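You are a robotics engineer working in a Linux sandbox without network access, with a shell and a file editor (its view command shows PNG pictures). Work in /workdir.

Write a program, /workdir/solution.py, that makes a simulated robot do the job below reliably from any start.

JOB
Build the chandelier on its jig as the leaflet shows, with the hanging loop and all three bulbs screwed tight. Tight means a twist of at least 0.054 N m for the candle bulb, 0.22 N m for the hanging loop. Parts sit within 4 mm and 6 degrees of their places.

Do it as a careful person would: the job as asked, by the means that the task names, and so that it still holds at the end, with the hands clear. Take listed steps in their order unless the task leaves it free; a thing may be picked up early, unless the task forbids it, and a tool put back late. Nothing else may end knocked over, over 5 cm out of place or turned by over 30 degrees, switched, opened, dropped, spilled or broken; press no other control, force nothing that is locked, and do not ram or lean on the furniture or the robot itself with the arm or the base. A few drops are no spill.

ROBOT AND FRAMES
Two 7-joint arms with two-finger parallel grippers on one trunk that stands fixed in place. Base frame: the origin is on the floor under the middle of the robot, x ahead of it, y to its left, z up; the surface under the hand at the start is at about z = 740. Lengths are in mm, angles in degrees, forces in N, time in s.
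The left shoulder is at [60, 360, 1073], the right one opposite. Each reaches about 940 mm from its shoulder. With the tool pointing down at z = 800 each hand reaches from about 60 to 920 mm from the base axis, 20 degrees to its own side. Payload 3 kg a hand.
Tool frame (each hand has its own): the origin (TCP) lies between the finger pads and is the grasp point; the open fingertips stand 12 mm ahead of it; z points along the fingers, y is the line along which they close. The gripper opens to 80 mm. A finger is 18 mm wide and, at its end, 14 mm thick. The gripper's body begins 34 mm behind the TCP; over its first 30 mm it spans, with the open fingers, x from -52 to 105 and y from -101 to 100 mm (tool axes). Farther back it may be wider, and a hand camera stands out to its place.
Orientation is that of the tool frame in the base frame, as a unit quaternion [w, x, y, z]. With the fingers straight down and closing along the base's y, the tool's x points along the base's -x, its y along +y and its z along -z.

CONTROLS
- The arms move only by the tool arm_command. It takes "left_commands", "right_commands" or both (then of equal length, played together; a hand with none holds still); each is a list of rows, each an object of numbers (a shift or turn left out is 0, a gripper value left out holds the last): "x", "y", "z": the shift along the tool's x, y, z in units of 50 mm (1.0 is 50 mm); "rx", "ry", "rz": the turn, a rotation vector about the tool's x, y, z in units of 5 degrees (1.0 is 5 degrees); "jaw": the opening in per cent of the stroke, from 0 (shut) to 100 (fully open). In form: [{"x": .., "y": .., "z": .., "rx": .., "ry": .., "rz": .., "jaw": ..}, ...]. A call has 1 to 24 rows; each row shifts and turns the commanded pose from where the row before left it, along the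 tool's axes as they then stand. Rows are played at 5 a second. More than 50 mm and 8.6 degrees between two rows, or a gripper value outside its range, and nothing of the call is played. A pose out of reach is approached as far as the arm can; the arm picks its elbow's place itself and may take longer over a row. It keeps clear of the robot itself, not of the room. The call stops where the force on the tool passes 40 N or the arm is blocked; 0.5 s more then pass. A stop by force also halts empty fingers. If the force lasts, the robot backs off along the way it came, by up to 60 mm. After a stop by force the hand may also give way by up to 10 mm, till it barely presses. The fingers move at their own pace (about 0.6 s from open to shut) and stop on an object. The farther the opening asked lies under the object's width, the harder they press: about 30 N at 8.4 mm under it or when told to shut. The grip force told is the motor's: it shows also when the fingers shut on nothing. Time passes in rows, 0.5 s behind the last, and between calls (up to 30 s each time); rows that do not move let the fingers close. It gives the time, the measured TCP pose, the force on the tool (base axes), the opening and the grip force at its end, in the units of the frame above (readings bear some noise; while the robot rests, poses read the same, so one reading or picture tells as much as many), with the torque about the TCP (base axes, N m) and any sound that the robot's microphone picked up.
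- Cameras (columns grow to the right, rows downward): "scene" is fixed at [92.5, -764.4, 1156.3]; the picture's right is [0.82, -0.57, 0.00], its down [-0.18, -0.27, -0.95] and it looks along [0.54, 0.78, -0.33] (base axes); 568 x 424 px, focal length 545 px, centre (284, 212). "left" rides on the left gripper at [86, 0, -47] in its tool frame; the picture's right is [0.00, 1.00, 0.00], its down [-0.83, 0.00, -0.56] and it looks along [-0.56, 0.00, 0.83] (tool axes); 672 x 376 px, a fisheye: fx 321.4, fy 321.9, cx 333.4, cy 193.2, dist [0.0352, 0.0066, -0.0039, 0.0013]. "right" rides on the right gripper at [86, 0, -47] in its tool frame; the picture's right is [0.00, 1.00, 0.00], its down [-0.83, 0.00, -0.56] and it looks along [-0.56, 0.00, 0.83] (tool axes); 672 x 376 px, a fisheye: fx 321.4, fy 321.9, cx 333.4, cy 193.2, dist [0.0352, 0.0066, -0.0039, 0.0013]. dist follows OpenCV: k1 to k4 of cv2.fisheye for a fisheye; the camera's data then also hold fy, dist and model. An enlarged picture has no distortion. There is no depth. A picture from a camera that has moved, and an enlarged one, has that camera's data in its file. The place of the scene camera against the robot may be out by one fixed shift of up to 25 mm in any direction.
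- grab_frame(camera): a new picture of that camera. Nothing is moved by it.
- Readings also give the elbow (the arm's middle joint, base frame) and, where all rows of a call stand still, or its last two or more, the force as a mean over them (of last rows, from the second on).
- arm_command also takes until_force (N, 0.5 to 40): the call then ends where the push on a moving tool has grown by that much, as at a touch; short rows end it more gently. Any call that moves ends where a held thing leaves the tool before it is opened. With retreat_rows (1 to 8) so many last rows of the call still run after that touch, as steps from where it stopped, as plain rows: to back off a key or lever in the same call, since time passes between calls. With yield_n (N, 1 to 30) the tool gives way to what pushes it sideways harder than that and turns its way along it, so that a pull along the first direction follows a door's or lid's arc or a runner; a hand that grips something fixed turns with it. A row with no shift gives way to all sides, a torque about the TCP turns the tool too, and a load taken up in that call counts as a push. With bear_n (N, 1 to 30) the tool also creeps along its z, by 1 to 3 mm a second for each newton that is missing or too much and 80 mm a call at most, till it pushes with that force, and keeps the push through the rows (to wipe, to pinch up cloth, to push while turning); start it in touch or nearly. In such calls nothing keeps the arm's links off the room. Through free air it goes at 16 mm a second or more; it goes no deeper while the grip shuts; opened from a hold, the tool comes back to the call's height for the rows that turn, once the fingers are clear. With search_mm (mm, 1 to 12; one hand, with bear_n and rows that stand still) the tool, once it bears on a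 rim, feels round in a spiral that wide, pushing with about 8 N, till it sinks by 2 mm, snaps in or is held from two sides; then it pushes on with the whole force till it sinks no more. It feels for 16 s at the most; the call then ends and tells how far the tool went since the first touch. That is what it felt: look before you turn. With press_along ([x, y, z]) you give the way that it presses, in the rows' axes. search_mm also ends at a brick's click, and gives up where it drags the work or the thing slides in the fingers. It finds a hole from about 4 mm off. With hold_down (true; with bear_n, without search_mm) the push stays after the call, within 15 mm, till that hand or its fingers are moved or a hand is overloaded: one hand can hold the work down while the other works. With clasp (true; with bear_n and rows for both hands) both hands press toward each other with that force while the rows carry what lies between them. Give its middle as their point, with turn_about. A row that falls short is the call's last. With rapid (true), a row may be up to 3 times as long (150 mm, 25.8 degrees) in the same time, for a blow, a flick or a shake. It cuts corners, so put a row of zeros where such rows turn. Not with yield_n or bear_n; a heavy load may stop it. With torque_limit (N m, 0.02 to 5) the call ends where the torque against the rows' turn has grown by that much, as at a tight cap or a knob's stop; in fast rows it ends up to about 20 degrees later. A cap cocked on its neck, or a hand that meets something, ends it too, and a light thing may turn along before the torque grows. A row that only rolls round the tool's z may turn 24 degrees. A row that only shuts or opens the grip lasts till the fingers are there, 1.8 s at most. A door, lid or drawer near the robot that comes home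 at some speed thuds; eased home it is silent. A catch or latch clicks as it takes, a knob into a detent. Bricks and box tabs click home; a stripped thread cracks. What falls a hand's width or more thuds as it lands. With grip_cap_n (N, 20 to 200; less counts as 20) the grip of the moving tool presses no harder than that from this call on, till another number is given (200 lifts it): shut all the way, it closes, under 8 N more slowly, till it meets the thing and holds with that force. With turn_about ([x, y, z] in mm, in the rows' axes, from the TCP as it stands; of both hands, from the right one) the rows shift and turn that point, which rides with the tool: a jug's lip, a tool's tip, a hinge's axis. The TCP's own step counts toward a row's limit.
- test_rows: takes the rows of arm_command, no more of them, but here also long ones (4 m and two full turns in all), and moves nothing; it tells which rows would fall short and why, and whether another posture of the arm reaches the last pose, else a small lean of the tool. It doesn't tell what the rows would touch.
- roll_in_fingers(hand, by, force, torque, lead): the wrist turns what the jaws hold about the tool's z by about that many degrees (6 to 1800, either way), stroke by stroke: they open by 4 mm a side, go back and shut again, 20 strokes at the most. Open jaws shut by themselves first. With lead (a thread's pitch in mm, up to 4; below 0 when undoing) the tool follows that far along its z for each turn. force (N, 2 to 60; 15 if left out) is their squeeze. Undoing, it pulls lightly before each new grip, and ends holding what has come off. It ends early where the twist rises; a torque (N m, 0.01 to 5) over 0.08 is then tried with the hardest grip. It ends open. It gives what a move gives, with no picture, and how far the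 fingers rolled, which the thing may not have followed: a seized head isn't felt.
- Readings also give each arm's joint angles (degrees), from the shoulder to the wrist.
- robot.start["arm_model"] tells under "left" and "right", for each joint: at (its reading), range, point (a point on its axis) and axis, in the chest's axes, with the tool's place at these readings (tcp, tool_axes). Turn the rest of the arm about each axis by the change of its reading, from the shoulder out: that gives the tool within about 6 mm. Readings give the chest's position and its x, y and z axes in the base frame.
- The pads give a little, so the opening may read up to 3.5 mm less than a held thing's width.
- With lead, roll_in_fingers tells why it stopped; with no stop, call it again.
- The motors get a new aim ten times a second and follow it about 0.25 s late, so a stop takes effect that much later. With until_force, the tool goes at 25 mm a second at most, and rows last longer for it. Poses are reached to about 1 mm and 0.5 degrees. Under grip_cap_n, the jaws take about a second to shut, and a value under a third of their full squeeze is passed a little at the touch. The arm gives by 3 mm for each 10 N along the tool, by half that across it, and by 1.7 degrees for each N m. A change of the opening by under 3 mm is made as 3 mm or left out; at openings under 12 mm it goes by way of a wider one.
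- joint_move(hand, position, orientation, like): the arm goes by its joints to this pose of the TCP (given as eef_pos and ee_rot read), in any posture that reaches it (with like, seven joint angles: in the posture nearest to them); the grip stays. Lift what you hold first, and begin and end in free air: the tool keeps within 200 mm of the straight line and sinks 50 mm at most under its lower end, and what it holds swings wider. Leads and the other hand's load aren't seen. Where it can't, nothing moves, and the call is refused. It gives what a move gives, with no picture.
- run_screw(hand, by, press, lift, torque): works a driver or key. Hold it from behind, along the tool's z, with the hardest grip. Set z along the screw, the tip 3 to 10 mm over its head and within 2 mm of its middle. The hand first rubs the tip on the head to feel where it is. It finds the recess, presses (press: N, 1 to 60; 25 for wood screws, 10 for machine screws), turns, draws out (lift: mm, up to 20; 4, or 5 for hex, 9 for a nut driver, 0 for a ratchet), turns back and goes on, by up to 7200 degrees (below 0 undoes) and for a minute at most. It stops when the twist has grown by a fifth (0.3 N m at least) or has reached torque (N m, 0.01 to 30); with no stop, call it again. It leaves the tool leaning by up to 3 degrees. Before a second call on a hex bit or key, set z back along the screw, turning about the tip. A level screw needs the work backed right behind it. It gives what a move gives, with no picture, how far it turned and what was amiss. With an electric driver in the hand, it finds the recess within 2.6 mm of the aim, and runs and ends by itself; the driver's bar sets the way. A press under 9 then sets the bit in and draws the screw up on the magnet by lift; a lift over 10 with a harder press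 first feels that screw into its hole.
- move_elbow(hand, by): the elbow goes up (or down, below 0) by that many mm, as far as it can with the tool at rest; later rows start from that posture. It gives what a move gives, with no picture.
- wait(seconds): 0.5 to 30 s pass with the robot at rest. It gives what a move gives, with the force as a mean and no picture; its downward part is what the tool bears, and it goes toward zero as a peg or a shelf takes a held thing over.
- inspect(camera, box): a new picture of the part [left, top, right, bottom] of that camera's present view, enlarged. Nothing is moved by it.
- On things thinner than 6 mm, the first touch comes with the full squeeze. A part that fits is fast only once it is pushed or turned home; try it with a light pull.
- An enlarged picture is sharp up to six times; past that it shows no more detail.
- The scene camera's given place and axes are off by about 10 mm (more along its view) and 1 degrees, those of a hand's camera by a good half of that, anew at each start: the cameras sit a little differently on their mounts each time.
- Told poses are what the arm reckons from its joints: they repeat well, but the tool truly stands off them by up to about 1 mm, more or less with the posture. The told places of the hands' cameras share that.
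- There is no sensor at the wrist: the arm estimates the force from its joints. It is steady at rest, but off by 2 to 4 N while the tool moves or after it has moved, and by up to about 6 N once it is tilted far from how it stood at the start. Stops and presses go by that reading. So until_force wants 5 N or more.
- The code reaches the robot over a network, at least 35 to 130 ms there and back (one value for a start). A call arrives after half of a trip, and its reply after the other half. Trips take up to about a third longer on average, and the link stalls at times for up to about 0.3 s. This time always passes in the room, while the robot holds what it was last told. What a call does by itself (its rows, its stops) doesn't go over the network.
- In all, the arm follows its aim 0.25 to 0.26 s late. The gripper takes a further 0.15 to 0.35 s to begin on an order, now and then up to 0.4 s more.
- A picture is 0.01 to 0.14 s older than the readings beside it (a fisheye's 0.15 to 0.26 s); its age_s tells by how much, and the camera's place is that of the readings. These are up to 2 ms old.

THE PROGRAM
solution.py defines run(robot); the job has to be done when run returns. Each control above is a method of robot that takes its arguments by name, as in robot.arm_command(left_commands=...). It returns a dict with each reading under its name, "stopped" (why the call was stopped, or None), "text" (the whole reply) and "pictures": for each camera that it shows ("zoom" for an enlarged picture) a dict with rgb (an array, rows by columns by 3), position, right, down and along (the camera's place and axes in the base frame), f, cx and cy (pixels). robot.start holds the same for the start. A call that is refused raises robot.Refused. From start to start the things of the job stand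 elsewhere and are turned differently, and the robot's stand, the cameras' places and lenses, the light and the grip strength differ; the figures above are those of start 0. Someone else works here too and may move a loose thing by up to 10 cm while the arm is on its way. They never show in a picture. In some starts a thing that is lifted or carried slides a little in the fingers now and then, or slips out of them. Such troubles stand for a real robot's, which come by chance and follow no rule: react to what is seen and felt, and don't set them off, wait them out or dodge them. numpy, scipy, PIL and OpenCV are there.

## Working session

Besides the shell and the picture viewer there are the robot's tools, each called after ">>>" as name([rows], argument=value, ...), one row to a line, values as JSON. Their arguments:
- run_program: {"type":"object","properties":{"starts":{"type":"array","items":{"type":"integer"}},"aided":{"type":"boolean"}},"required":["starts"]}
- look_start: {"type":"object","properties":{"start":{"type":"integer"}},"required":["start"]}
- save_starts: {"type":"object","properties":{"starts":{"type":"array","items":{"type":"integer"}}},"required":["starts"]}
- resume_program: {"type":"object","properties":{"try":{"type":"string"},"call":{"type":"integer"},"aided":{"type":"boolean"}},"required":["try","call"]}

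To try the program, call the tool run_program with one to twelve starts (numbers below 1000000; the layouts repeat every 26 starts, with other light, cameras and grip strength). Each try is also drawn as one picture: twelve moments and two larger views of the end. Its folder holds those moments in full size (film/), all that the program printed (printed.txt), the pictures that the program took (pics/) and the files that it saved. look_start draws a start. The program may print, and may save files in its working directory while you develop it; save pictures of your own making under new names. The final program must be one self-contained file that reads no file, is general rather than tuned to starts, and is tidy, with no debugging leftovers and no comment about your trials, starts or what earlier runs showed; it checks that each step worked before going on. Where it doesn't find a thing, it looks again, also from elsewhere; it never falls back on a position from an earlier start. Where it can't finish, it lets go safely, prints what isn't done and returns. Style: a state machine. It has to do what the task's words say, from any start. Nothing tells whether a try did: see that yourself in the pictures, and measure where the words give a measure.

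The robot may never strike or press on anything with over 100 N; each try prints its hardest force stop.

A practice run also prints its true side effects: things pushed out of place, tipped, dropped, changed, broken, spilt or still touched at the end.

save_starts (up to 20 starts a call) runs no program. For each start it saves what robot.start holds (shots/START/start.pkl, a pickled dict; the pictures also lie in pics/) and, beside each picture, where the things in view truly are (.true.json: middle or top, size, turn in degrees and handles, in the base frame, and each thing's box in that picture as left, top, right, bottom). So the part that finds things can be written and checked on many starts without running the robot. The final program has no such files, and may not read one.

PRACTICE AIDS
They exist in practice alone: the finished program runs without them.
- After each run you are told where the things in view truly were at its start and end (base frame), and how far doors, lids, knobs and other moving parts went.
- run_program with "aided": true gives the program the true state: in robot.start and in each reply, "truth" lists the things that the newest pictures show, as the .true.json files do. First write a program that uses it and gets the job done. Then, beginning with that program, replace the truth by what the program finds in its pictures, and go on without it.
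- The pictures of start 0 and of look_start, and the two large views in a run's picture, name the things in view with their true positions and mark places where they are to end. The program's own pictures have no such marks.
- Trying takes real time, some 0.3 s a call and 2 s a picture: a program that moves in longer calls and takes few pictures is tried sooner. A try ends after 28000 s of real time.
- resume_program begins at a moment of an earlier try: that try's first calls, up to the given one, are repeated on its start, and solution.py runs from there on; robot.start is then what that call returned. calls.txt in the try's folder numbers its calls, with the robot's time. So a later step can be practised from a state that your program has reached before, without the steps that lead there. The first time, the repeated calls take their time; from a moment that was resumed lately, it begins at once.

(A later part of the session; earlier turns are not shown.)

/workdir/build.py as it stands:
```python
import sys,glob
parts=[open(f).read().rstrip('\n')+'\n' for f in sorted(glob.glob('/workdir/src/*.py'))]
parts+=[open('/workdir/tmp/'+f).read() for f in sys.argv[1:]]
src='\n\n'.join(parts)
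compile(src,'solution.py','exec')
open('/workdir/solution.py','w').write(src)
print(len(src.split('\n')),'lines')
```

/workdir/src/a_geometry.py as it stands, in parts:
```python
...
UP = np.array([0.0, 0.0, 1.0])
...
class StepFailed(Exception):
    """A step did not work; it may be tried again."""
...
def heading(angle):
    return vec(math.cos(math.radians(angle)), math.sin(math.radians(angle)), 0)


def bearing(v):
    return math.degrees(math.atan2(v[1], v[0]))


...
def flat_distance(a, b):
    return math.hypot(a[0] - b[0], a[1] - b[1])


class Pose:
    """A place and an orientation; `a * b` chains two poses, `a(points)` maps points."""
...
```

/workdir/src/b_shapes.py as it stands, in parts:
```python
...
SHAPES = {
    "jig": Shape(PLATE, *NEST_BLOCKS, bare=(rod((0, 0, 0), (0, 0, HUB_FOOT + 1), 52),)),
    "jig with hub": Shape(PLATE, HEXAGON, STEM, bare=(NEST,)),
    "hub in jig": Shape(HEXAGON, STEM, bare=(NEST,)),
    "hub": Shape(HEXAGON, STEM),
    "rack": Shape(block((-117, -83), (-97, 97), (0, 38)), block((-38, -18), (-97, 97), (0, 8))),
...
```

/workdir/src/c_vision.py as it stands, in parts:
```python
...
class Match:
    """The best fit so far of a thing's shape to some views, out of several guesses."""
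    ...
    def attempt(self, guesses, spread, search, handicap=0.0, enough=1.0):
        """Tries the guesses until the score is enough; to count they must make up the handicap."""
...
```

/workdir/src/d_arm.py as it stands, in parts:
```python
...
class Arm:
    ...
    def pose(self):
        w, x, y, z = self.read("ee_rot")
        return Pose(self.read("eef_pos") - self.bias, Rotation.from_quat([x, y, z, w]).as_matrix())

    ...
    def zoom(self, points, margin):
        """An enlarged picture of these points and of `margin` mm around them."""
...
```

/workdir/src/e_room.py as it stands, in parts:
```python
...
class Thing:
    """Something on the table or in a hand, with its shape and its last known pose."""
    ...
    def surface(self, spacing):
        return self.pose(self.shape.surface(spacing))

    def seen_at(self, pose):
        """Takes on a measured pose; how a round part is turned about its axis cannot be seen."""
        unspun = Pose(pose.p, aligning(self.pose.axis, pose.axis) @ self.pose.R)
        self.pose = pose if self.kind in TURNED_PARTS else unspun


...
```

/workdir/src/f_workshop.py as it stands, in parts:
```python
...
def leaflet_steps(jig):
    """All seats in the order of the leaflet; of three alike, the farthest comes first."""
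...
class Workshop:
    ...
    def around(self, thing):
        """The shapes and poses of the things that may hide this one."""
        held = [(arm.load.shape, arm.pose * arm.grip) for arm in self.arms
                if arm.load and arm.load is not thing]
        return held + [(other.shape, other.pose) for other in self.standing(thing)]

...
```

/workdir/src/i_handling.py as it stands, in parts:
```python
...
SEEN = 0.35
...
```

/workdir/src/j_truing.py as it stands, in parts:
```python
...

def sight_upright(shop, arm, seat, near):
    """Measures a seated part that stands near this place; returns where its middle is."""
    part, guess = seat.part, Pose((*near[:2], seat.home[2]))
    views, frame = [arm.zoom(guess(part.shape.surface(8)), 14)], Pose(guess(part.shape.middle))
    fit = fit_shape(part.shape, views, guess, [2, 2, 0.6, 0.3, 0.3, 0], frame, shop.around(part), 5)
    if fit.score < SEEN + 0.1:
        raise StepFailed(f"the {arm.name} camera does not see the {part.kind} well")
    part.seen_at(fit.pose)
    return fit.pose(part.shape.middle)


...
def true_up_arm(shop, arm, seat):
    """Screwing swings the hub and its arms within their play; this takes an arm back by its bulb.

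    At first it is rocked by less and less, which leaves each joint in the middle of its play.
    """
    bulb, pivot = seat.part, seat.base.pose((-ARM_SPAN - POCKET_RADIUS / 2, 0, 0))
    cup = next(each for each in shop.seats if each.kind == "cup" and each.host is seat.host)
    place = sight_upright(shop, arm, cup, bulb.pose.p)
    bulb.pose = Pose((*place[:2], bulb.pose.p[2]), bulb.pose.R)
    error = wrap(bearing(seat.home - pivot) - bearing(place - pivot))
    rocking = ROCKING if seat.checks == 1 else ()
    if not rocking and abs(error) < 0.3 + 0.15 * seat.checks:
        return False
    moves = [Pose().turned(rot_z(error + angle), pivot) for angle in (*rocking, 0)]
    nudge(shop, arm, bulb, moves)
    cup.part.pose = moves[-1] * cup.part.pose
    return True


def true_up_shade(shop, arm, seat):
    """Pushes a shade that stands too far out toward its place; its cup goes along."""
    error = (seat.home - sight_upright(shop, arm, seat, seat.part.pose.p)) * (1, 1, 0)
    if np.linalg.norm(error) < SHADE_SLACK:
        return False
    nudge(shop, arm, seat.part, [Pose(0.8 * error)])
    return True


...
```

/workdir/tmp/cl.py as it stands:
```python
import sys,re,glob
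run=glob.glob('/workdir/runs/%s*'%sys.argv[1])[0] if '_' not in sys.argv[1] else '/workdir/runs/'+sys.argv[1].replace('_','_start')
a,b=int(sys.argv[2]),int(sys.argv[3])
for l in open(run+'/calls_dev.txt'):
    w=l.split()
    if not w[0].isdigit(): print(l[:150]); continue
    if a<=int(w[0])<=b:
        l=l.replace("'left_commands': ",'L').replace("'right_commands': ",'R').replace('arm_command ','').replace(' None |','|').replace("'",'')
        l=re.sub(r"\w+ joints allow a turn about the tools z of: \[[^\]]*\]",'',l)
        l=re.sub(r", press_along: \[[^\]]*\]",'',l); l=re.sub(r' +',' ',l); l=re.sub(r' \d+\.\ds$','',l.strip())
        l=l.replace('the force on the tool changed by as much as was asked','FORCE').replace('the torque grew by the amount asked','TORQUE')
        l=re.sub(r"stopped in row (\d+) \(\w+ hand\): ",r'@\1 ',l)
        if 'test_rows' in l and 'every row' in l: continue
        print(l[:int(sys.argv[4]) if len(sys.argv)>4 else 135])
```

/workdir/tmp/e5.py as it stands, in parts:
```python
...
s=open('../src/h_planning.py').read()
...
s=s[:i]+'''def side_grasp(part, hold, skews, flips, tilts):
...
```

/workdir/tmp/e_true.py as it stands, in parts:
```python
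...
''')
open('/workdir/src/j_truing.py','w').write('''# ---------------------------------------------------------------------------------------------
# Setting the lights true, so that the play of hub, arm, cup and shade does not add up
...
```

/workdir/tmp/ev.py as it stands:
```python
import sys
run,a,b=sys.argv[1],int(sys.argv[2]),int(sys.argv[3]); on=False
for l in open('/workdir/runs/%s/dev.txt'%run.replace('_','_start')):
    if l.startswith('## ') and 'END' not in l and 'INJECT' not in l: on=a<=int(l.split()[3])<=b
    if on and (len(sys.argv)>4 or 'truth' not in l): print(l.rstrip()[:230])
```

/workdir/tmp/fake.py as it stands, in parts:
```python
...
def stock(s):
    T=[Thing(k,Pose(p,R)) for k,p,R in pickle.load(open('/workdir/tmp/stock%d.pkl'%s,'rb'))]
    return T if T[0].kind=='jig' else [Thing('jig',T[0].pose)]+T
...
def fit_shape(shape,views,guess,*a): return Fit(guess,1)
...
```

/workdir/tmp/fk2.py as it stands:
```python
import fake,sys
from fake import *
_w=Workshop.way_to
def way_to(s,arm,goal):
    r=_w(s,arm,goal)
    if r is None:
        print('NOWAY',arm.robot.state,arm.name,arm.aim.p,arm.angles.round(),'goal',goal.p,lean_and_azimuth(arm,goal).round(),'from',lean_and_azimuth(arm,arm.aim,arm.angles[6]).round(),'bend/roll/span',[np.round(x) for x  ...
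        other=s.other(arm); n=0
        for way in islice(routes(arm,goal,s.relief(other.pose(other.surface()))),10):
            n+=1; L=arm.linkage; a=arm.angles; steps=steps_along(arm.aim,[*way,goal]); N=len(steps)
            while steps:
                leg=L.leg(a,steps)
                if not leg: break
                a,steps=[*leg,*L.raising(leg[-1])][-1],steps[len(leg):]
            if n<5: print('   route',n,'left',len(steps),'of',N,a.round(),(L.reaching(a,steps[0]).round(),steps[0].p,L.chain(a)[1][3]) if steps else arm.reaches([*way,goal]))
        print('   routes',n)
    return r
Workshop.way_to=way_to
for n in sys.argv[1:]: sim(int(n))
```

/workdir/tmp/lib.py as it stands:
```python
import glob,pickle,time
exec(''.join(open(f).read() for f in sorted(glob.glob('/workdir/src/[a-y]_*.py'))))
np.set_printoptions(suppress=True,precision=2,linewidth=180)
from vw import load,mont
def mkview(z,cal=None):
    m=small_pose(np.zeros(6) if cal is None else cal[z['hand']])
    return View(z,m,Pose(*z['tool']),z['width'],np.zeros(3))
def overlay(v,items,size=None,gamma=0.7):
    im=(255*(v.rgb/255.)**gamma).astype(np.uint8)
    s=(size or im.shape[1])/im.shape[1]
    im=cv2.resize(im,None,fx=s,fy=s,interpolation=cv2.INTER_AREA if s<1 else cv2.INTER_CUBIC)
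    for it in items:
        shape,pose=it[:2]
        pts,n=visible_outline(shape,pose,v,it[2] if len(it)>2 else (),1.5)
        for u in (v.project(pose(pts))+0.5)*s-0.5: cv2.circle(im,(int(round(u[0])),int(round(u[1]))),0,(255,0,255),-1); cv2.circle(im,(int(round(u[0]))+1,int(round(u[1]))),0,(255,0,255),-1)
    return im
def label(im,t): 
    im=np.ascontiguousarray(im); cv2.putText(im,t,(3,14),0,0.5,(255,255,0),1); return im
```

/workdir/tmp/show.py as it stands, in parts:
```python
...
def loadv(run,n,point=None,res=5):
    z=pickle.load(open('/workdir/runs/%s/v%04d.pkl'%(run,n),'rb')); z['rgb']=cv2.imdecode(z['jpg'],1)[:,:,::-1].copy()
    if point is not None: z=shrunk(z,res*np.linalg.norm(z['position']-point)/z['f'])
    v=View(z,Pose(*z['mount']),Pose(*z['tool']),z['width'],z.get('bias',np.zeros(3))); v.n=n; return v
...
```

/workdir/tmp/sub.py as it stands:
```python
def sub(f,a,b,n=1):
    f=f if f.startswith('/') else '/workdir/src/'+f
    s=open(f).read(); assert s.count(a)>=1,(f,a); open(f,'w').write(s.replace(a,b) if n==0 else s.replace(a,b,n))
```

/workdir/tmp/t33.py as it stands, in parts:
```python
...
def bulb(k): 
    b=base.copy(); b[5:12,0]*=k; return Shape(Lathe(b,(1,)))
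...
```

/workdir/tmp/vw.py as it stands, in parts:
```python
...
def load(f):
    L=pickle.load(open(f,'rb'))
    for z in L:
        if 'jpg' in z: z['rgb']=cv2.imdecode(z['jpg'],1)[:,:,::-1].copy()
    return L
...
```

```bash
cd /workdir/tmp; cat > t42.py <<'E'
from show import *
import glob,sys
np.set_printoptions(suppress=True,precision=1,linewidth=200)
E={'cup':[],'shade':[]}
for d in sorted(glob.glob('/workdir/runs/%s*'%sys.argv[1])):
    run=d.split('/')[-1]
    st=[(l.split()[1],int(l.split()[3])) for l in open(d+'/dev.txt') if l.startswith('## ') and 'END' not in l]
    jig=pickle.load(open(d+'/stock.pkl','rb'))[0][1]
    J=np.r_[np.round(jig[:2]/10)*10,740]
    F=pickle.load(open(d+'/fits.pkl','rb'))
    for name,ns,g,(p,R),score in F:
        if not ns or name not in('cup','shade'): continue
        n=ns[0]
        past=[s for s,c in st if c<n]
        if not past or past[-1]!='true_up': continue
        v=loadv(run,n); z=pickle.load(open(d+'/v%04d.pkl'%n,'rb')); t=z['truth']; t=t['things'] if isinstance(t,dict) else t
        ang=round(bearing(p-J)/120)*120; u=heading(ang); tt=np.cross(UP,u); H=np.r_[(jig+124*u)[:2],0]
        seats=leaflet_steps(Thing('jig',Pose(jig)))
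        mine=[s for s in seats if flat_distance(s.home,H)<5]
        seat=[s for s in mine if s.kind==name][0]
        others=[(SHAPES[s.kind],Pose(s.home-UP*s.thread)) for s in mine if s.kind!=name and (s.kind!='shade')]
        part=Thing(name,Pose(seat.home))
        m=Match(part,[v],others).attempt([Pose(seat.home+a*tt) for a in(0,-3,3,-6,6)],[2,2,0.6,0.3,0.3,0],4,0,float(sys.argv[2]))
        tr=[np.array(x['centre'],float) for x in t if name in x['name'] and flat_distance(np.array(x['centre']),H)<15][0]
        old=Pose(p,R)(part.shape.middle)-tr; new=m.pose(part.shape.middle)-tr
        E[name].append((np.hypot(*old[:2]),np.hypot(*new[:2])))
        if abs(score-m.score)>0.05 or np.hypot(*(old-new)[:2])>0.6: print(run,n,name,'guess',(np.array(g[0] if isinstance(g,tuple) else g)-tr)[:2],'old',old,'%.2f'%score,'new',new,'%.2f'%m.score)
for k in E: print(k,np.mean(E[k],0).round(2).tolist(),np.max(E[k],0))
E
python3 t42.py 049 1.0
```

```text
049_start237 1541 shade guess [-0.7  0.5] old [ 0.9 -0.2 -1.5] 0.63 new [ 0.2 -0.4 -0. ] 0.47
049_start237 1576 shade guess [0.7 0.9] old [ 0.7  2.  -1.5] 0.65 new [ 1.   1.1 -0. ] 0.57
049_start237 1589 shade guess [ 0.4 -0.1] old [ 1.3 -0.3 -1.4] 0.60 new [ 0.1 -0.   0.2] 0.56
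049_start240 1421 shade guess [-0.7  0.2] old [ 1.   0.1 -0.7] 0.65 new [-0.5  0.1 -0. ] 0.45
049_start240 1462 shade guess [1.1 0.4] old [ 1.   0.5 -0.7] 0.68 new [ 0.6  0.6 -0.9] 0.74
049_start244 1349 cup guess [0.8 1.1] old [-0.4  0.4  0.6] 0.84 new [-0.4  0.3  0.5] 0.77
049_start244 1416 cup guess [-1.4 -0.9] old [-1.   0.8  0.4] 0.76 new [-1.1  0.8  0.4] 0.83
049_start244 1469 cup guess [0.  0.1] old [-0.2  0.1  0.8] 0.78 new [-0.2  0.1  0.8] 0.83
049_start244 1504 cup guess [-0.6  0.2] old [-0.3  0.3 -0.1] 0.81 new [-0.3  0.3 -0.2] 0.87
049_start247 1324 cup guess [-5.1  4.5] old [-2.3  3.3  0.5] 0.29 new [-0.4 -0.3 -0. ] 0.85
049_start247 1384 cup guess [-6.1  4.5] old [-1.9  0.8  0.5] 0.41 new [ 0.4 -0.6  0.9] 0.85
049_start247 1417 cup guess [-6.1  4.5] old [-1.5  1.2  0.3] 0.30 new [ 1.3 -1.7  0.7] 0.85
049_start247 1428 cup guess [-6.1  4.5] old [-2.1  1.3  0.4] 0.35 new [ 0.6 -0.4  0. ] 0.87
049_start247 1537 shade guess [ 0.3 -0.9] old [-0.6  1.2 -1. ] 0.63 new [-0.4 -0.5 -0. ] 0.51
049_start255 1233 cup guess [-1.1  0.7] old [0.7 1.  0.3] 0.86 new [0.7 1.  0.3] 0.79
049_start255 1502 shade guess [0.6 1.7] old [-0.7 -0.1 -0.5] 0.62 new [-0.2  0.5 -0.8] 0.79
cup [1.18, 1.06] [4.1 2.1]
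shade [1.05, 0.89] [2.2 1.7]
```

```bash
cd /workdir/tmp; python3 - <<'E'
from sub import sub
sub('j_truing.py', '''def sight_upright(shop, arm, seat, near):
    """Measures a seated part that stands near this place; returns where its middle is."""
    part, guess = seat.part, Pose((*near[:2], seat.home[2]))
    views, frame = [arm.zoom(guess(part.shape.surface(8)), 14)], Pose(guess(part.shape.middle))
    fit = fit_shape(part.shape, views, guess, [2, 2, 0.6, 0.3, 0.3, 0], frame, shop.around(part), 5)
    if fit.score < SEEN + 0.1:
        raise StepFailed(f"the {arm.name} camera does not see the {part.kind} well")
    part.seen_at(fit.pose)
    return fit.pose(part.shape.middle)
''','''def sight_upright(shop, arm, seat):
    """Measures a part on an arm that may have swung aside; returns where its middle is."""
    part, across = seat.part, heading(bearing(seat.home - shop.jig.pose.p) + 90)
    guesses = [Pose(seat.home + aside * across) for aside in (0, -3, 3, -6, 6)]
    guesses.append(Pose((*part.pose.p[:2], seat.home[2])))
    match = Match(part, [arm.zoom(guesses[0](part.shape.surface(8)), 15)], shop.around(part))
    if match.attempt(guesses, [2, 2, 0.6, 0.3, 0.3, 0], 5).score < SEEN + 0.1:
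        raise StepFailed(f"the {arm.name} camera does not see the {part.kind} well")
    part.seen_at(match.pose)
    return match.pose(part.shape.middle)
''')
sub('j_truing.py','''    place = sight_upright(shop, arm, cup, bulb.pose.p)
    bulb.pose = Pose((*place[:2], bulb.pose.p[2]), bulb.pose.R)
''','''    place = sight_upright(shop, arm, cup)
    bulb.pose = Pose((*place[:2], seat.home[2] - seat.thread))
''')
sub('j_truing.py','''sight_upright(shop, arm, seat, seat.part.pose.p))''','''sight_upright(shop, arm, seat))''')
E
sed -n 1,40p ../src/e_room.py; python3 ev.py 049_247 1130 1290 | grep -i "fit.*bulb" | tail -20; python3 ev.py 049_237 1160 1200 | cut -c1-220 | grep -v "^   fit" | head -40
```

```text
# ---------------------------------------------------------------------------------------------
# Keeping clear of things
# ---------------------------------------------------------------------------------------------

TIGHT = 40.0
KEYED_PARTS, TURNED_PARTS = ("hub", "arm"), ("hub", "arm", "loop")


class Thing:
    """Something on the table or in a hand, with its shape and its last known pose."""

    def __init__(self, kind, pose, shape=None):
        self.kind, self.pose = kind, pose
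        self.shape = shape or SHAPES[kind]

    def surface(self, spacing):
        return self.pose(self.shape.surface(spacing))

    def seen_at(self, pose):
        """Takes on a measured pose; how a round part is turned about its axis cannot be seen."""
        unspun = Pose(pose.p, aligning(self.pose.axis, pose.axis) @ self.pose.R)
        self.pose = pose if self.kind in TURNED_PARTS else unspun


class Relief:
    """The height of what stands over each spot of the table, widened by several margins."""
    CELL, CORNER, SIZE = 2.0, vec(0, -1000), (650, 1000)
    MARGINS, COSTS = (2.5, 5, 9, 14, 22), (np.inf, TIGHT, 5, 1.5, 0.5, 0)
    LINK = FOREARM_LINK.surface(14)[~FOREARM_LINK.hides(FOREARM_LINK.surface(14))]

    def __init__(self, table, clouds):
        self.table = table
        self.height = np.zeros(self.SIZE, np.float32)
        for cloud in clouds:
            np.maximum.at(self.height.ravel(), self.cells(cloud), cloud[:, 2])
        self.widened = {}

    def cells(self, points):
        index = [((points[..., i] - self.CORNER[i]) / self.CELL + 0.5).astype(int) for i in (0, 1)]
        return np.ravel_multi_index(index, self.SIZE, mode="clip")
## plan call 1167 t 1812.1 bulb
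   PLAN bulb [ 840.9 -318.8  759.7] right az -6 tilt 12 Hold(height=6, width=11, aside=0, gap=9) left seat 16.7
## fetch call 1167 t 1812.1 bulb
## recover call 1173 t 1820.8 bulb TROUBLE: there is no room for the hand at the bulb
## plan call 1174 t 1822.2 bulb
   PLAN shade [ 902.2 -288.5  739.9] right az 0 tilt 20 Hold(height=96, width=54, aside=0, gap=9) right [ 533.6 -196.3  740. ] 12.1
## fetch call 1174 t 1822.2 bulb
## put_aside call 1186 t 1837.2 bulb
## plan call 1199 t 1855.5 bulb
   PLAN bulb [ 844.1 -320.3  763.6] right az -7 tilt 0 Hold(height=6, width=11, aside=0, gap=9) left seat 12.4
## fetch call 1199 t 1855.5 bulb
```

```bash
cd /workdir/tmp; python3 tw.py 049 2>&1 | tail -30; cat tw.py | head -30
```

```text
Traceback (most recent call last):
  File "/workdir/tmp/tw.py", line 4, in <module>
    st=[(l.split()[1],int(l.split()[3]),l.split()[6] if len(l.split())>6 else '') for l in open(d+'dev.txt') if l.startswith('## ') and 'END' not in l and 'INJECT' not in l]
                                                                                           ~~~~^^^^^^^^^^^^^
FileNotFoundError: [Errno 2] No such file or directory: '/workdir/runs/049/dev.txt'
import sys,re
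for run in sys.argv[1:]:
    d='/workdir/runs/%s/'%run.replace('_','_start')
    st=[(l.split()[1],int(l.split()[3]),l.split()[6] if len(l.split())>6 else '') for l in open(d+'dev.txt') if l.startswith('## ') and 'END' not in l and 'INJECT' not in l]
    C={}
    for l in open(d+'calls_dev.txt'):
        m=re.match(r'(\d+) [\d.]+ (\w+) .* M \[(.*?)\] w ([\d.]+) ([\d.]+)',l)
        if m: C[int(m[1])]=(float(m[3].split(',')[2]),float(m[4]),float(m[5]))
    for (s,a,k),(s2,b,_) in zip(st,st[1:]):
        if s=='screw':
            ns=[n for n in sorted(C) if a<=n<=b]
            dr=[round(C[p][0]-C[n][0],2) for p,n in zip(ns,ns[1:]) if C[p][2]>8 and C[n][2]<3]
            print(run,k,len(dr),'strokes; drops',dr[-5:],'->',s2)
```

```bash
cd /workdir/tmp; python3 tw.py 049_237 049_240 049_242 049_244 049_247 049_255; cd ..; python3 build.py; cd tmp; python3 lint.py x | grep -v "unused local"; (python3 fk2.py 13 > f5.log 2>&1 &) ; python3 fk2.py 8 > f21.log 2>&1; sleep 10; tail -n 3 f5.log f21.log
```

```text
049_237 loop 14 strokes; drops [-0.07, -0.06, -0.16, 0.47, 0.49] -> plan
049_237 bulb 15 strokes; drops [-0.07, 0.08, 0.03, 0.75, 0.77] -> plan
049_237 bulb 10 strokes; drops [0.01, 0.04, -0.06, 0.78, 0.53] -> plan
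049_237 bulb 1 strokes; drops [0.0] -> screw
049_237 bulb 7 strokes; drops [0.02, 0.01, 0.0, 0.75, 0.44] -> plan
049_240 loop 14 strokes; drops [-0.04, -0.14, -0.07, 0.5, 0.45] -> plan
049_240 bulb 12 strokes; drops [0.08, 0.04, -0.05, 0.24, 0.42] -> plan
049_240 bulb 10 strokes; drops [0.0, 0.02, -0.23, 0.42, 0.52] -> plan
049_240 bulb 7 strokes; drops [0.0, -0.02, -0.1, 0.37, 0.77] -> plan
049_242 loop 15 strokes; drops [-0.01, 0.01, 0.19, 0.48, 0.49] -> plan
049_242 bulb 9 strokes; drops [0.0, 0.05, 0.13, 0.45, 0.42] -> plan
049_242 bulb 20 strokes; drops [0.02, -0.05, 0.18, 0.64, 0.58] -> plan
049_242 bulb 8 strokes; drops [0.07, -0.03, -0.09, 0.39, 0.24] -> plan
049_244 loop 15 strokes; drops [0.02, -0.1, 0.29, 0.37, 0.51] -> plan
049_244 bulb 19 strokes; drops [-0.05, -0.08, -0.01, 0.61, 0.52] -> plan
049_244 bulb 9 strokes; drops [0.05, -0.08, 0.03, 0.36, 0.34] -> plan
049_244 bulb 9 strokes; drops [0.0, -0.02, 0.0, 0.77, 0.57] -> plan
049_247 loop 15 strokes; drops [0.03, 0.02, 0.21, 0.35, 0.38] -> plan
049_247 bulb 10 strokes; drops [0.01, -0.05, 0.04, 0.39, 0.34] -> plan
049_247 bulb 9 strokes; drops [-0.01, 0.07, 0.14, 0.43, 0.2] -> plan
049_247 bulb 13 strokes; drops [0.39, 0.36, 0.17, 0.36, 0.44] -> plan
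049_255 loop 16 strokes; drops [0.0, 0.39, 0.23, 0.4, 0.38] -> plan
049_255 bulb 10 strokes; drops [-0.02, -0.06, 0.03, 0.49, 0.44] -> plan
049_255 bulb 10 strokes; drops [0.03, -0.01, -0.01, 0.33, 0.46] -> plan
049_255 bulb 11 strokes; drops [-0.11, 0.06, 0.05, 0.51, 0.57] -> plan
2884 lines
unused finish
unused give_up
unused put_aside
unused recover
unused screw
==> f5.log <==

==> f21.log <==
The chandelier is built.
8 jig [609. 100.] 56s t 1375 {'test': 110, 'short': 0, 'cmd': 687, 'joint': 135, 'wait': 24} elbow -239 fetch:sleeve/l/457 q6 -8 put_aside:bulb/r/677 q3 32 screw:loop/l/386 link -19 fetch:arm/l/153 hop 4 fetch:bulb/r/581
     calr7 ov5 call7 ov5 (cupL10:9) (cupL20:23) (bulbL0:27) (shadeR0:9) (bulbR0:15)
```

View /workdir/runs/049_start237/film.png

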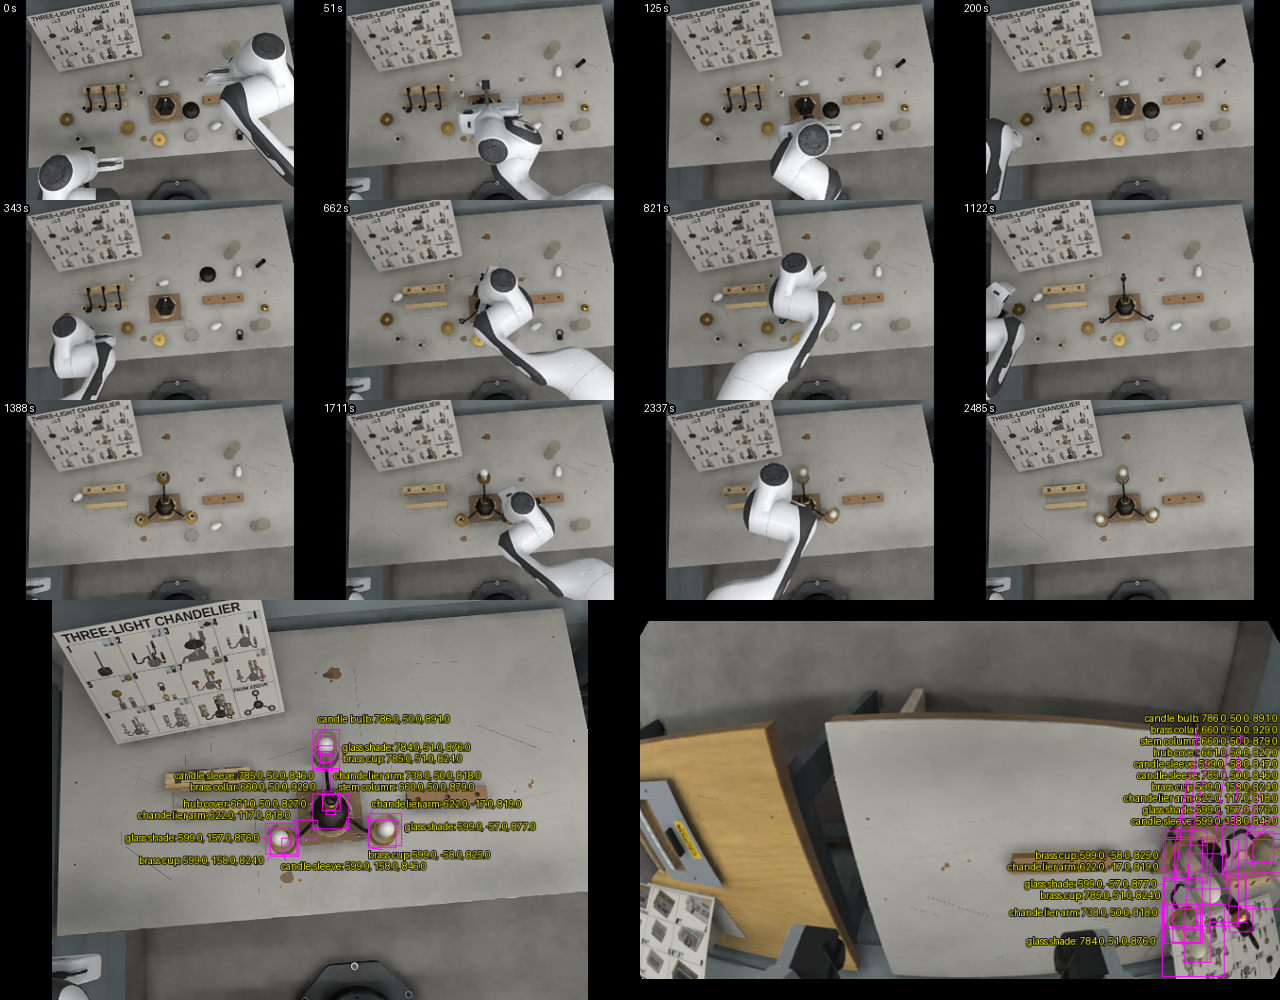

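```bash
cd /workdir/tmp; tail -n 3 f5.log; python3 cl.py 049_237 1336 1352 150; python3 cl.py 049_244 1349 1366 150;  python3 cl.py 049_237 1541 1556 150
```

```text
1336 inspect {camera: left, box: [262, 108, 396, 240]}
1337 2077.9 {L13, until_force: 10} p [786.2 44.9 903.8] F [-1. 2.9 -0.1] M [-0.22, 0.02, -0.09] w 50.7 0.1 None q [25, 56, 0, 58, -11, 64, -110] e [33
1338 2078.7 {L1, until_force: 12} p [786.3 44.8 903.9] F [-0.9 2.9 -0.1] M [-0.24, 0.03, -0.09] w 50.7 0.1 None q [25, 56, 0, 58, -11, 64, -110] e [33
1339 2080.4 {L1} p [785. 45.2 904.1] F [-0.2 3.2 -0.7] M [-0.26, 0.27, -0.09] w 30.7 41.6 None q [25, 56, 1, 58, -11, 64, -110] e [338, 229, 1184] |
1340 2081.3 {L1, until_force: 12} p [785.8 52.1 904.2] F [-3. -0.3 -2.1] M [-0.15, -0.07, -0.03] w 30.7 42.0 None q [25, 55, 0, 59, -10, 64, -107] e [
1341 2082.1 {L1, until_force: 12} p [786. 47.8 903.7] F [-2.7 4.1 -1.2] M [-0.5, 0.22, -0.06] w 30.7 41.9 None q [25, 56, 0, 58, -11, 64, -109] e [338
1342 2082.9 {L1, until_force: 12} p [786.2 50.8 903.9] F [-2.6 0.9 -0.5] M [-0.31, -0.03, -0.11] w 30.7 41.7 None q [25, 55, 0, 59, -11, 63, -108] e [
1343 2083.7 {L1, until_force: 12} p [786.6 49.9 903.6] F [-2.4 3.7 -1.2] M [-0.16, -0.09, -0.15] w 30.7 42.1 None q [25, 56, 0, 58, -11, 64, -108] e [
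1344 2084.5 {L1, until_force: 12} p [786.2 49.5 903.9] F [ 0.9 2.9 -1.1] M [-0.2, -0.09, -0.17] w 30.7 42.2 None q [25, 55, 0, 59, -11, 64, -108] e [3
1345 2085.3 {L1, until_force: 12} p [786.1 49.4 904.1] F [ 0.4 3. -0.2] M [-0.2, -0.07, -0.15] w 30.7 42.1 None q [25, 55, 0, 59, -11, 64, -108] e [33
1346 2086.5 {L1} p [785.5 49.5 904. ] F [-0.5 2.1 -1.5] M [-0.14, 0.17, -0.07] w 49.6 0.1 None q [25, 56, 0, 58, -10, 64, -108] e [339, 230, 1183] |
1347 2088.3 {L6} p [785.5 48.9 957.9] F [-1. 2.9 -2.3] M [-0.24, -0.01, -0.18] w 49.6 0.1 None q [25, 53, 1, 55, -10, 70, -109] e [333, 232, 1198] |
1348 2089.2 {L1} p [785.5 48.9 957.7] F [-1. 2.8 -2.1] M [-0.25, -0.01, -0.18] w 49.6 0.1 None q [25, 53, 1, 55, -10, 70, -109] e [333, 232, 1198] |
1350 2092.9 {L15} p [595.3 -55.6 967.1] F [ 0.5 4.4 -2.8] M [-0.3, 0.24, 0.02] w 49.6 0.0 None q [45, 34, -8, 84, 0, 71, -21] e [240, 195, 1289] |
1351 2094.0 joint_move {hand: left, position: [595.29999999999, -55.59999999999233, 967.099999999992], orientation: [-0.07104210492444861, 0.493292362
1352 2095.8 {L6} p [595.2 -55.5 965.3] F [-0.4 3.9 -1.8] M [-0.35, 0.19, 0.09] w 49.6 0.2 None q [39, 34, 0, 84, -4, 72, -19] e [251, 205, 1288] |
1349 inspect {camera: left, box: [277, 108, 408, 238]}
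1350 2139.3 {L13, until_force: 10} p [835.8 93.7 904.6] F [-0.1 0.6 0.6] M [-0.22, 0.08, 0.38] w 51.0 0.0 None q [19, 62, 2, 47, -9, 64, -137] e [360,
1351 2140.1 {L1, until_force: 12} p [833.4 93.6 905. ] F [ 0.1 0.9 -0.2] M [-0.07, 0.07, 0.27] w 51.0 0.0 None q [20, 62, 2, 47, -9, 65, -136] e [359,
1352 2141.8 {L1} p [833.3 94. 904.9] F [-0.3 1.3 -0.3] M [-0.04, 0.1, 0.31] w 31.1 36.2 None q [19, 62, 2, 48, -9, 64, -136] e [359, 252, 1149] |
1353 2142.9 {L1, until_force: 12} p [833.4 101.6 905. ] F [-2.3 -1.2 -0.1] M [-0.13, -0.08, 0.37] w 31.1 35.8 None q [19, 61, 1, 48, -8, 64, -132] e [
1354 2143.7 {L1, until_force: 12} p [834. 97.8 904.9] F [-2.5 1. -0.5] M [-0.3, 0.22, 0.48] w 31.1 36.3 None q [19, 62, 2, 47, -9, 65, -134] e [359, 2
1355 2144.5 {L1, until_force: 12} p [833.9 100.8 904.9] F [-0.5 -1.3 -0.7] M [-0.19, 0.08, 0.23] w 31.1 36.2 None q [19, 61, 2, 48, -9, 64, -133] e [3
1356 2145.4 {L1, until_force: 12} p [834.2 99.4 904.8] F [-2.3 0.7 -1. ] M [-0.18, 0.21, 0.38] w 31.1 36.5 None q [19, 62, 2, 48, -9, 65, -134] e [359
1357 2146.2 {L1, until_force: 12} p [834. 99.2 905. ] F [-1.1 -0.5 -2.2] M [-0.21, 0.09, 0.36] w 31.1 35.9 None q [19, 62, 2, 48, -9, 64, -134] e [359
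1358 2147.0 {L1, until_force: 12} p [833.9 99.1 905.1] F [-1.5 -0.4 -2.3] M [-0.21, 0.1, 0.35] w 31.1 36.3 None q [19, 62, 2, 48, -9, 64, -134] e [359
1359 2148.2 {L1} p [834.2 99.2 907. ] F [ 0.5 1.2 -1.2] M [-0.24, 0.06, 0.35] w 50.0 0.1 None q [19, 62, 2, 48, -9, 65, -134] e [359, 254, 1151] |
1360 2150.0 {L6} p [833.5 98.8 959.1] F [-0.6 0.4 -0.4] M [-0.12, -0.12, 0.18] w 50.0 0.1 None q [19, 59, 2, 44, -9, 70, -135] e [356, 255, 1164] |
1362 2155.9 {L24} p [ 421.7 549.4 1075.9] F [-1.7 1.5 0.2] M [-0.16, -0.09, 0.31] w 50.0 0.0 None q [-3, -27, -22, 143, -11, 62, -25] e [-17, 387, 138
1363 2157.1 {L3} p [ 402.8 570.4 1079.1] F [-0.6 2.3 1.3] M [-0.26, -0.05, 0.21] w 50.0 0.0 None q [-6, -28, -23, 144, -12, 63, -22] e [-25, 383, 1387
1364 2158.4 joint_move {hand: left, position: [402.80000000000075, 570.3999999999996, 1079.0999999999976], orientation: [2.4592180796092354e-17, 0.001
1365 2159.5 joint_move {hand: left, position: [402.80000000000007, 570.4000000000001, 1079.099999999998], orientation: [5.839036219433324e-17, 0.00199
1366 2161.3 {L6} p [ 400.6 569.3 1079.3] F [-0.5 2. 0.3] M [-0.25, -0.07, 0.2] w 50.0 0.1 None q [-32, -26, 1, 144, 0, 62, -32] e [4, 323, 1393] |
1541 inspect {camera: left, box: [225, 142, 410, 358]}
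1542 2369.7 {L12, until_force: 10} p [789. 49. 915.4] F [0.7 1.1 0.7] M [-0.07, 0.18, -0.12] w 72.2 0.0 None q [24, 46, 0, 77, -18, 42, -131] e [320, 
1543 2370.5 {L1, until_force: 12} p [788.9 50. 915.6] F [0.4 1.9 0.7] M [-0.13, 0.17, -0.12] w 72.2 0.1 None q [24, 46, 0, 77, -18, 42, -131] e [320, 
1544 2372.2 {L1} p [789.1 50.1 915.7] F [ 0.7 1.1 -1.3] M [-0.05, 0.18, -0.24] w 53.6 41.8 None q [24, 46, 1, 77, -18, 42, -131] e [320, 243, 1232] |
1545 2373.0 {L1, until_force: 12} p [786.6 50.3 915.7] F [2.6 1.9 1.7] M [-0.11, 0.19, -0.22] w 53.6 41.9 None q [24, 46, 1, 78, -18, 41, -131] e [319
1546 2373.8 {L1, until_force: 12} p [785.4 49.5 915.6] F [1.5 1.3 2.7] M [-0.21, 0.1, -0.14] w 53.6 42.2 None q [24, 46, 0, 78, -19, 41, -131] e [318,
1547 2374.8 {L1} p [785.8 49.6 914.8] F [1.9 2. 0.2] M [-0.12, 0.33, -0.23] w 71.8 0.1 None q [24, 46, 1, 78, -18, 42, -131] e [319, 242, 1234] |
1548 2376.3 {L5} p [785.2 49.2 961.7] F [ 0.5 1.8 -0.9] M [-0.03, 0.17, -0.26] w 71.8 0.0 None q [24, 42, 2, 77, -18, 46, -132] e [309, 247, 1251] |
1550 2382.0 {L24} p [ 400.7 519.1 1078.9] F [ 1.2 0.8 -2.9] M [-0.09, 0.21, -0.02] w 71.8 0.0 None q [-6, -32, -17, 148, -10, 64, -16] e [-45, 373, 13
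1551 2383.0 {L2} p [ 401.1 519. 1078.7] F [ 0.5 0.4 -2. ] M [0.05, 0.12, -0.03] w 71.8 0.1 None q [-6, -32, -17, 148, -10, 64, -16] e [-44, 373, 1382]
1552 2384.2 joint_move {hand: left, position: [401.1000000000016, 518.9999999999994, 1078.6999999999957], orientation: [-0.0009999990000015646, 2.1799
1553 2385.1 joint_move {hand: left, position: [401.1000000000013, 519.0000000000007, 1078.6999999999953], orientation: [-0.0009999990000015948, 1.6249
1554 2386.9 {L6} p [ 400.8 519.8 1079.7] F [ 0.3 2. -1.8] M [-0.14, 0.15, -0.02] w 71.8 0.0 None q [-24, -31, -1, 148, -1, 63, -24] e [-24, 325, 1387]
1555 2387.7 {R1} p [ 400. -419.8 1078.7] F [-0.8 1.3 1.4] M [0.01, -0.1, -0.01] w 72.2 0.1 None q [-9, -37, -1, 152, 0, 65, -10] e [-63, -340, 1375] |
```

```bash
cd /workdir/tmp; sleep 5; cat f5.log; pgrep -fa fk2; cd ..; python3 build.py; grep -n -i "open(\|pickle\|truth\|debug\|TODO" solution.py; awk 'length>100' solution.py | wc -l; head -30 solution.py; cp solution.py tmp/solution_050.py; rm -rf tmp/src_bak_050; cp -r src tmp/src_bak_050
```

```text
2884 lines
0
"""Builds the three-light chandelier on its jig, in the order of the leaflet.

Lengths are in mm, angles in degrees, forces in N. Parts are found and measured with the hand
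cameras, by fitting the outlines of their known shapes to the pictures.
"""
import math
from collections import Counter, namedtuple
from contextlib import suppress
from enum import Enum, auto
from functools import lru_cache
from itertools import islice, product

import cv2
import numpy as np
from scipy import ndimage
from scipy.optimize import least_squares
from scipy.spatial import cKDTree
from scipy.spatial.transform import Rotation

UP = np.array([0.0, 0.0, 1.0])
HANDS = ("left", "right")


class StepFailed(Exception):
    """A step did not work; it may be tried again."""


class CannotFinish(Exception):
    """The job cannot go on."""
```

```bash
cd /workdir/tmp; ps -o etime,time,cmd -p 20442; sleep 40; cat f5.log; pgrep -fa fk2
```

```text
    ELAPSED     TIME CMD
The chandelier is built.
13 jig [509.  -1.] 110s t 1393 {'test': 109, 'short': 0, 'cmd': 666, 'joint': 161, 'wait': 24} elbow -143 fetch:sleeve/l/420 q6 -13 hand_over:bulb/l/707 q3 44 fetch:bulb/l/573 link -24 insert:sleeve/r/447 hop 4 fetch:sleeve/r/432
     calr7 ov5 call7 ov5 (bulbL30:25) (bulbR40:22)
```

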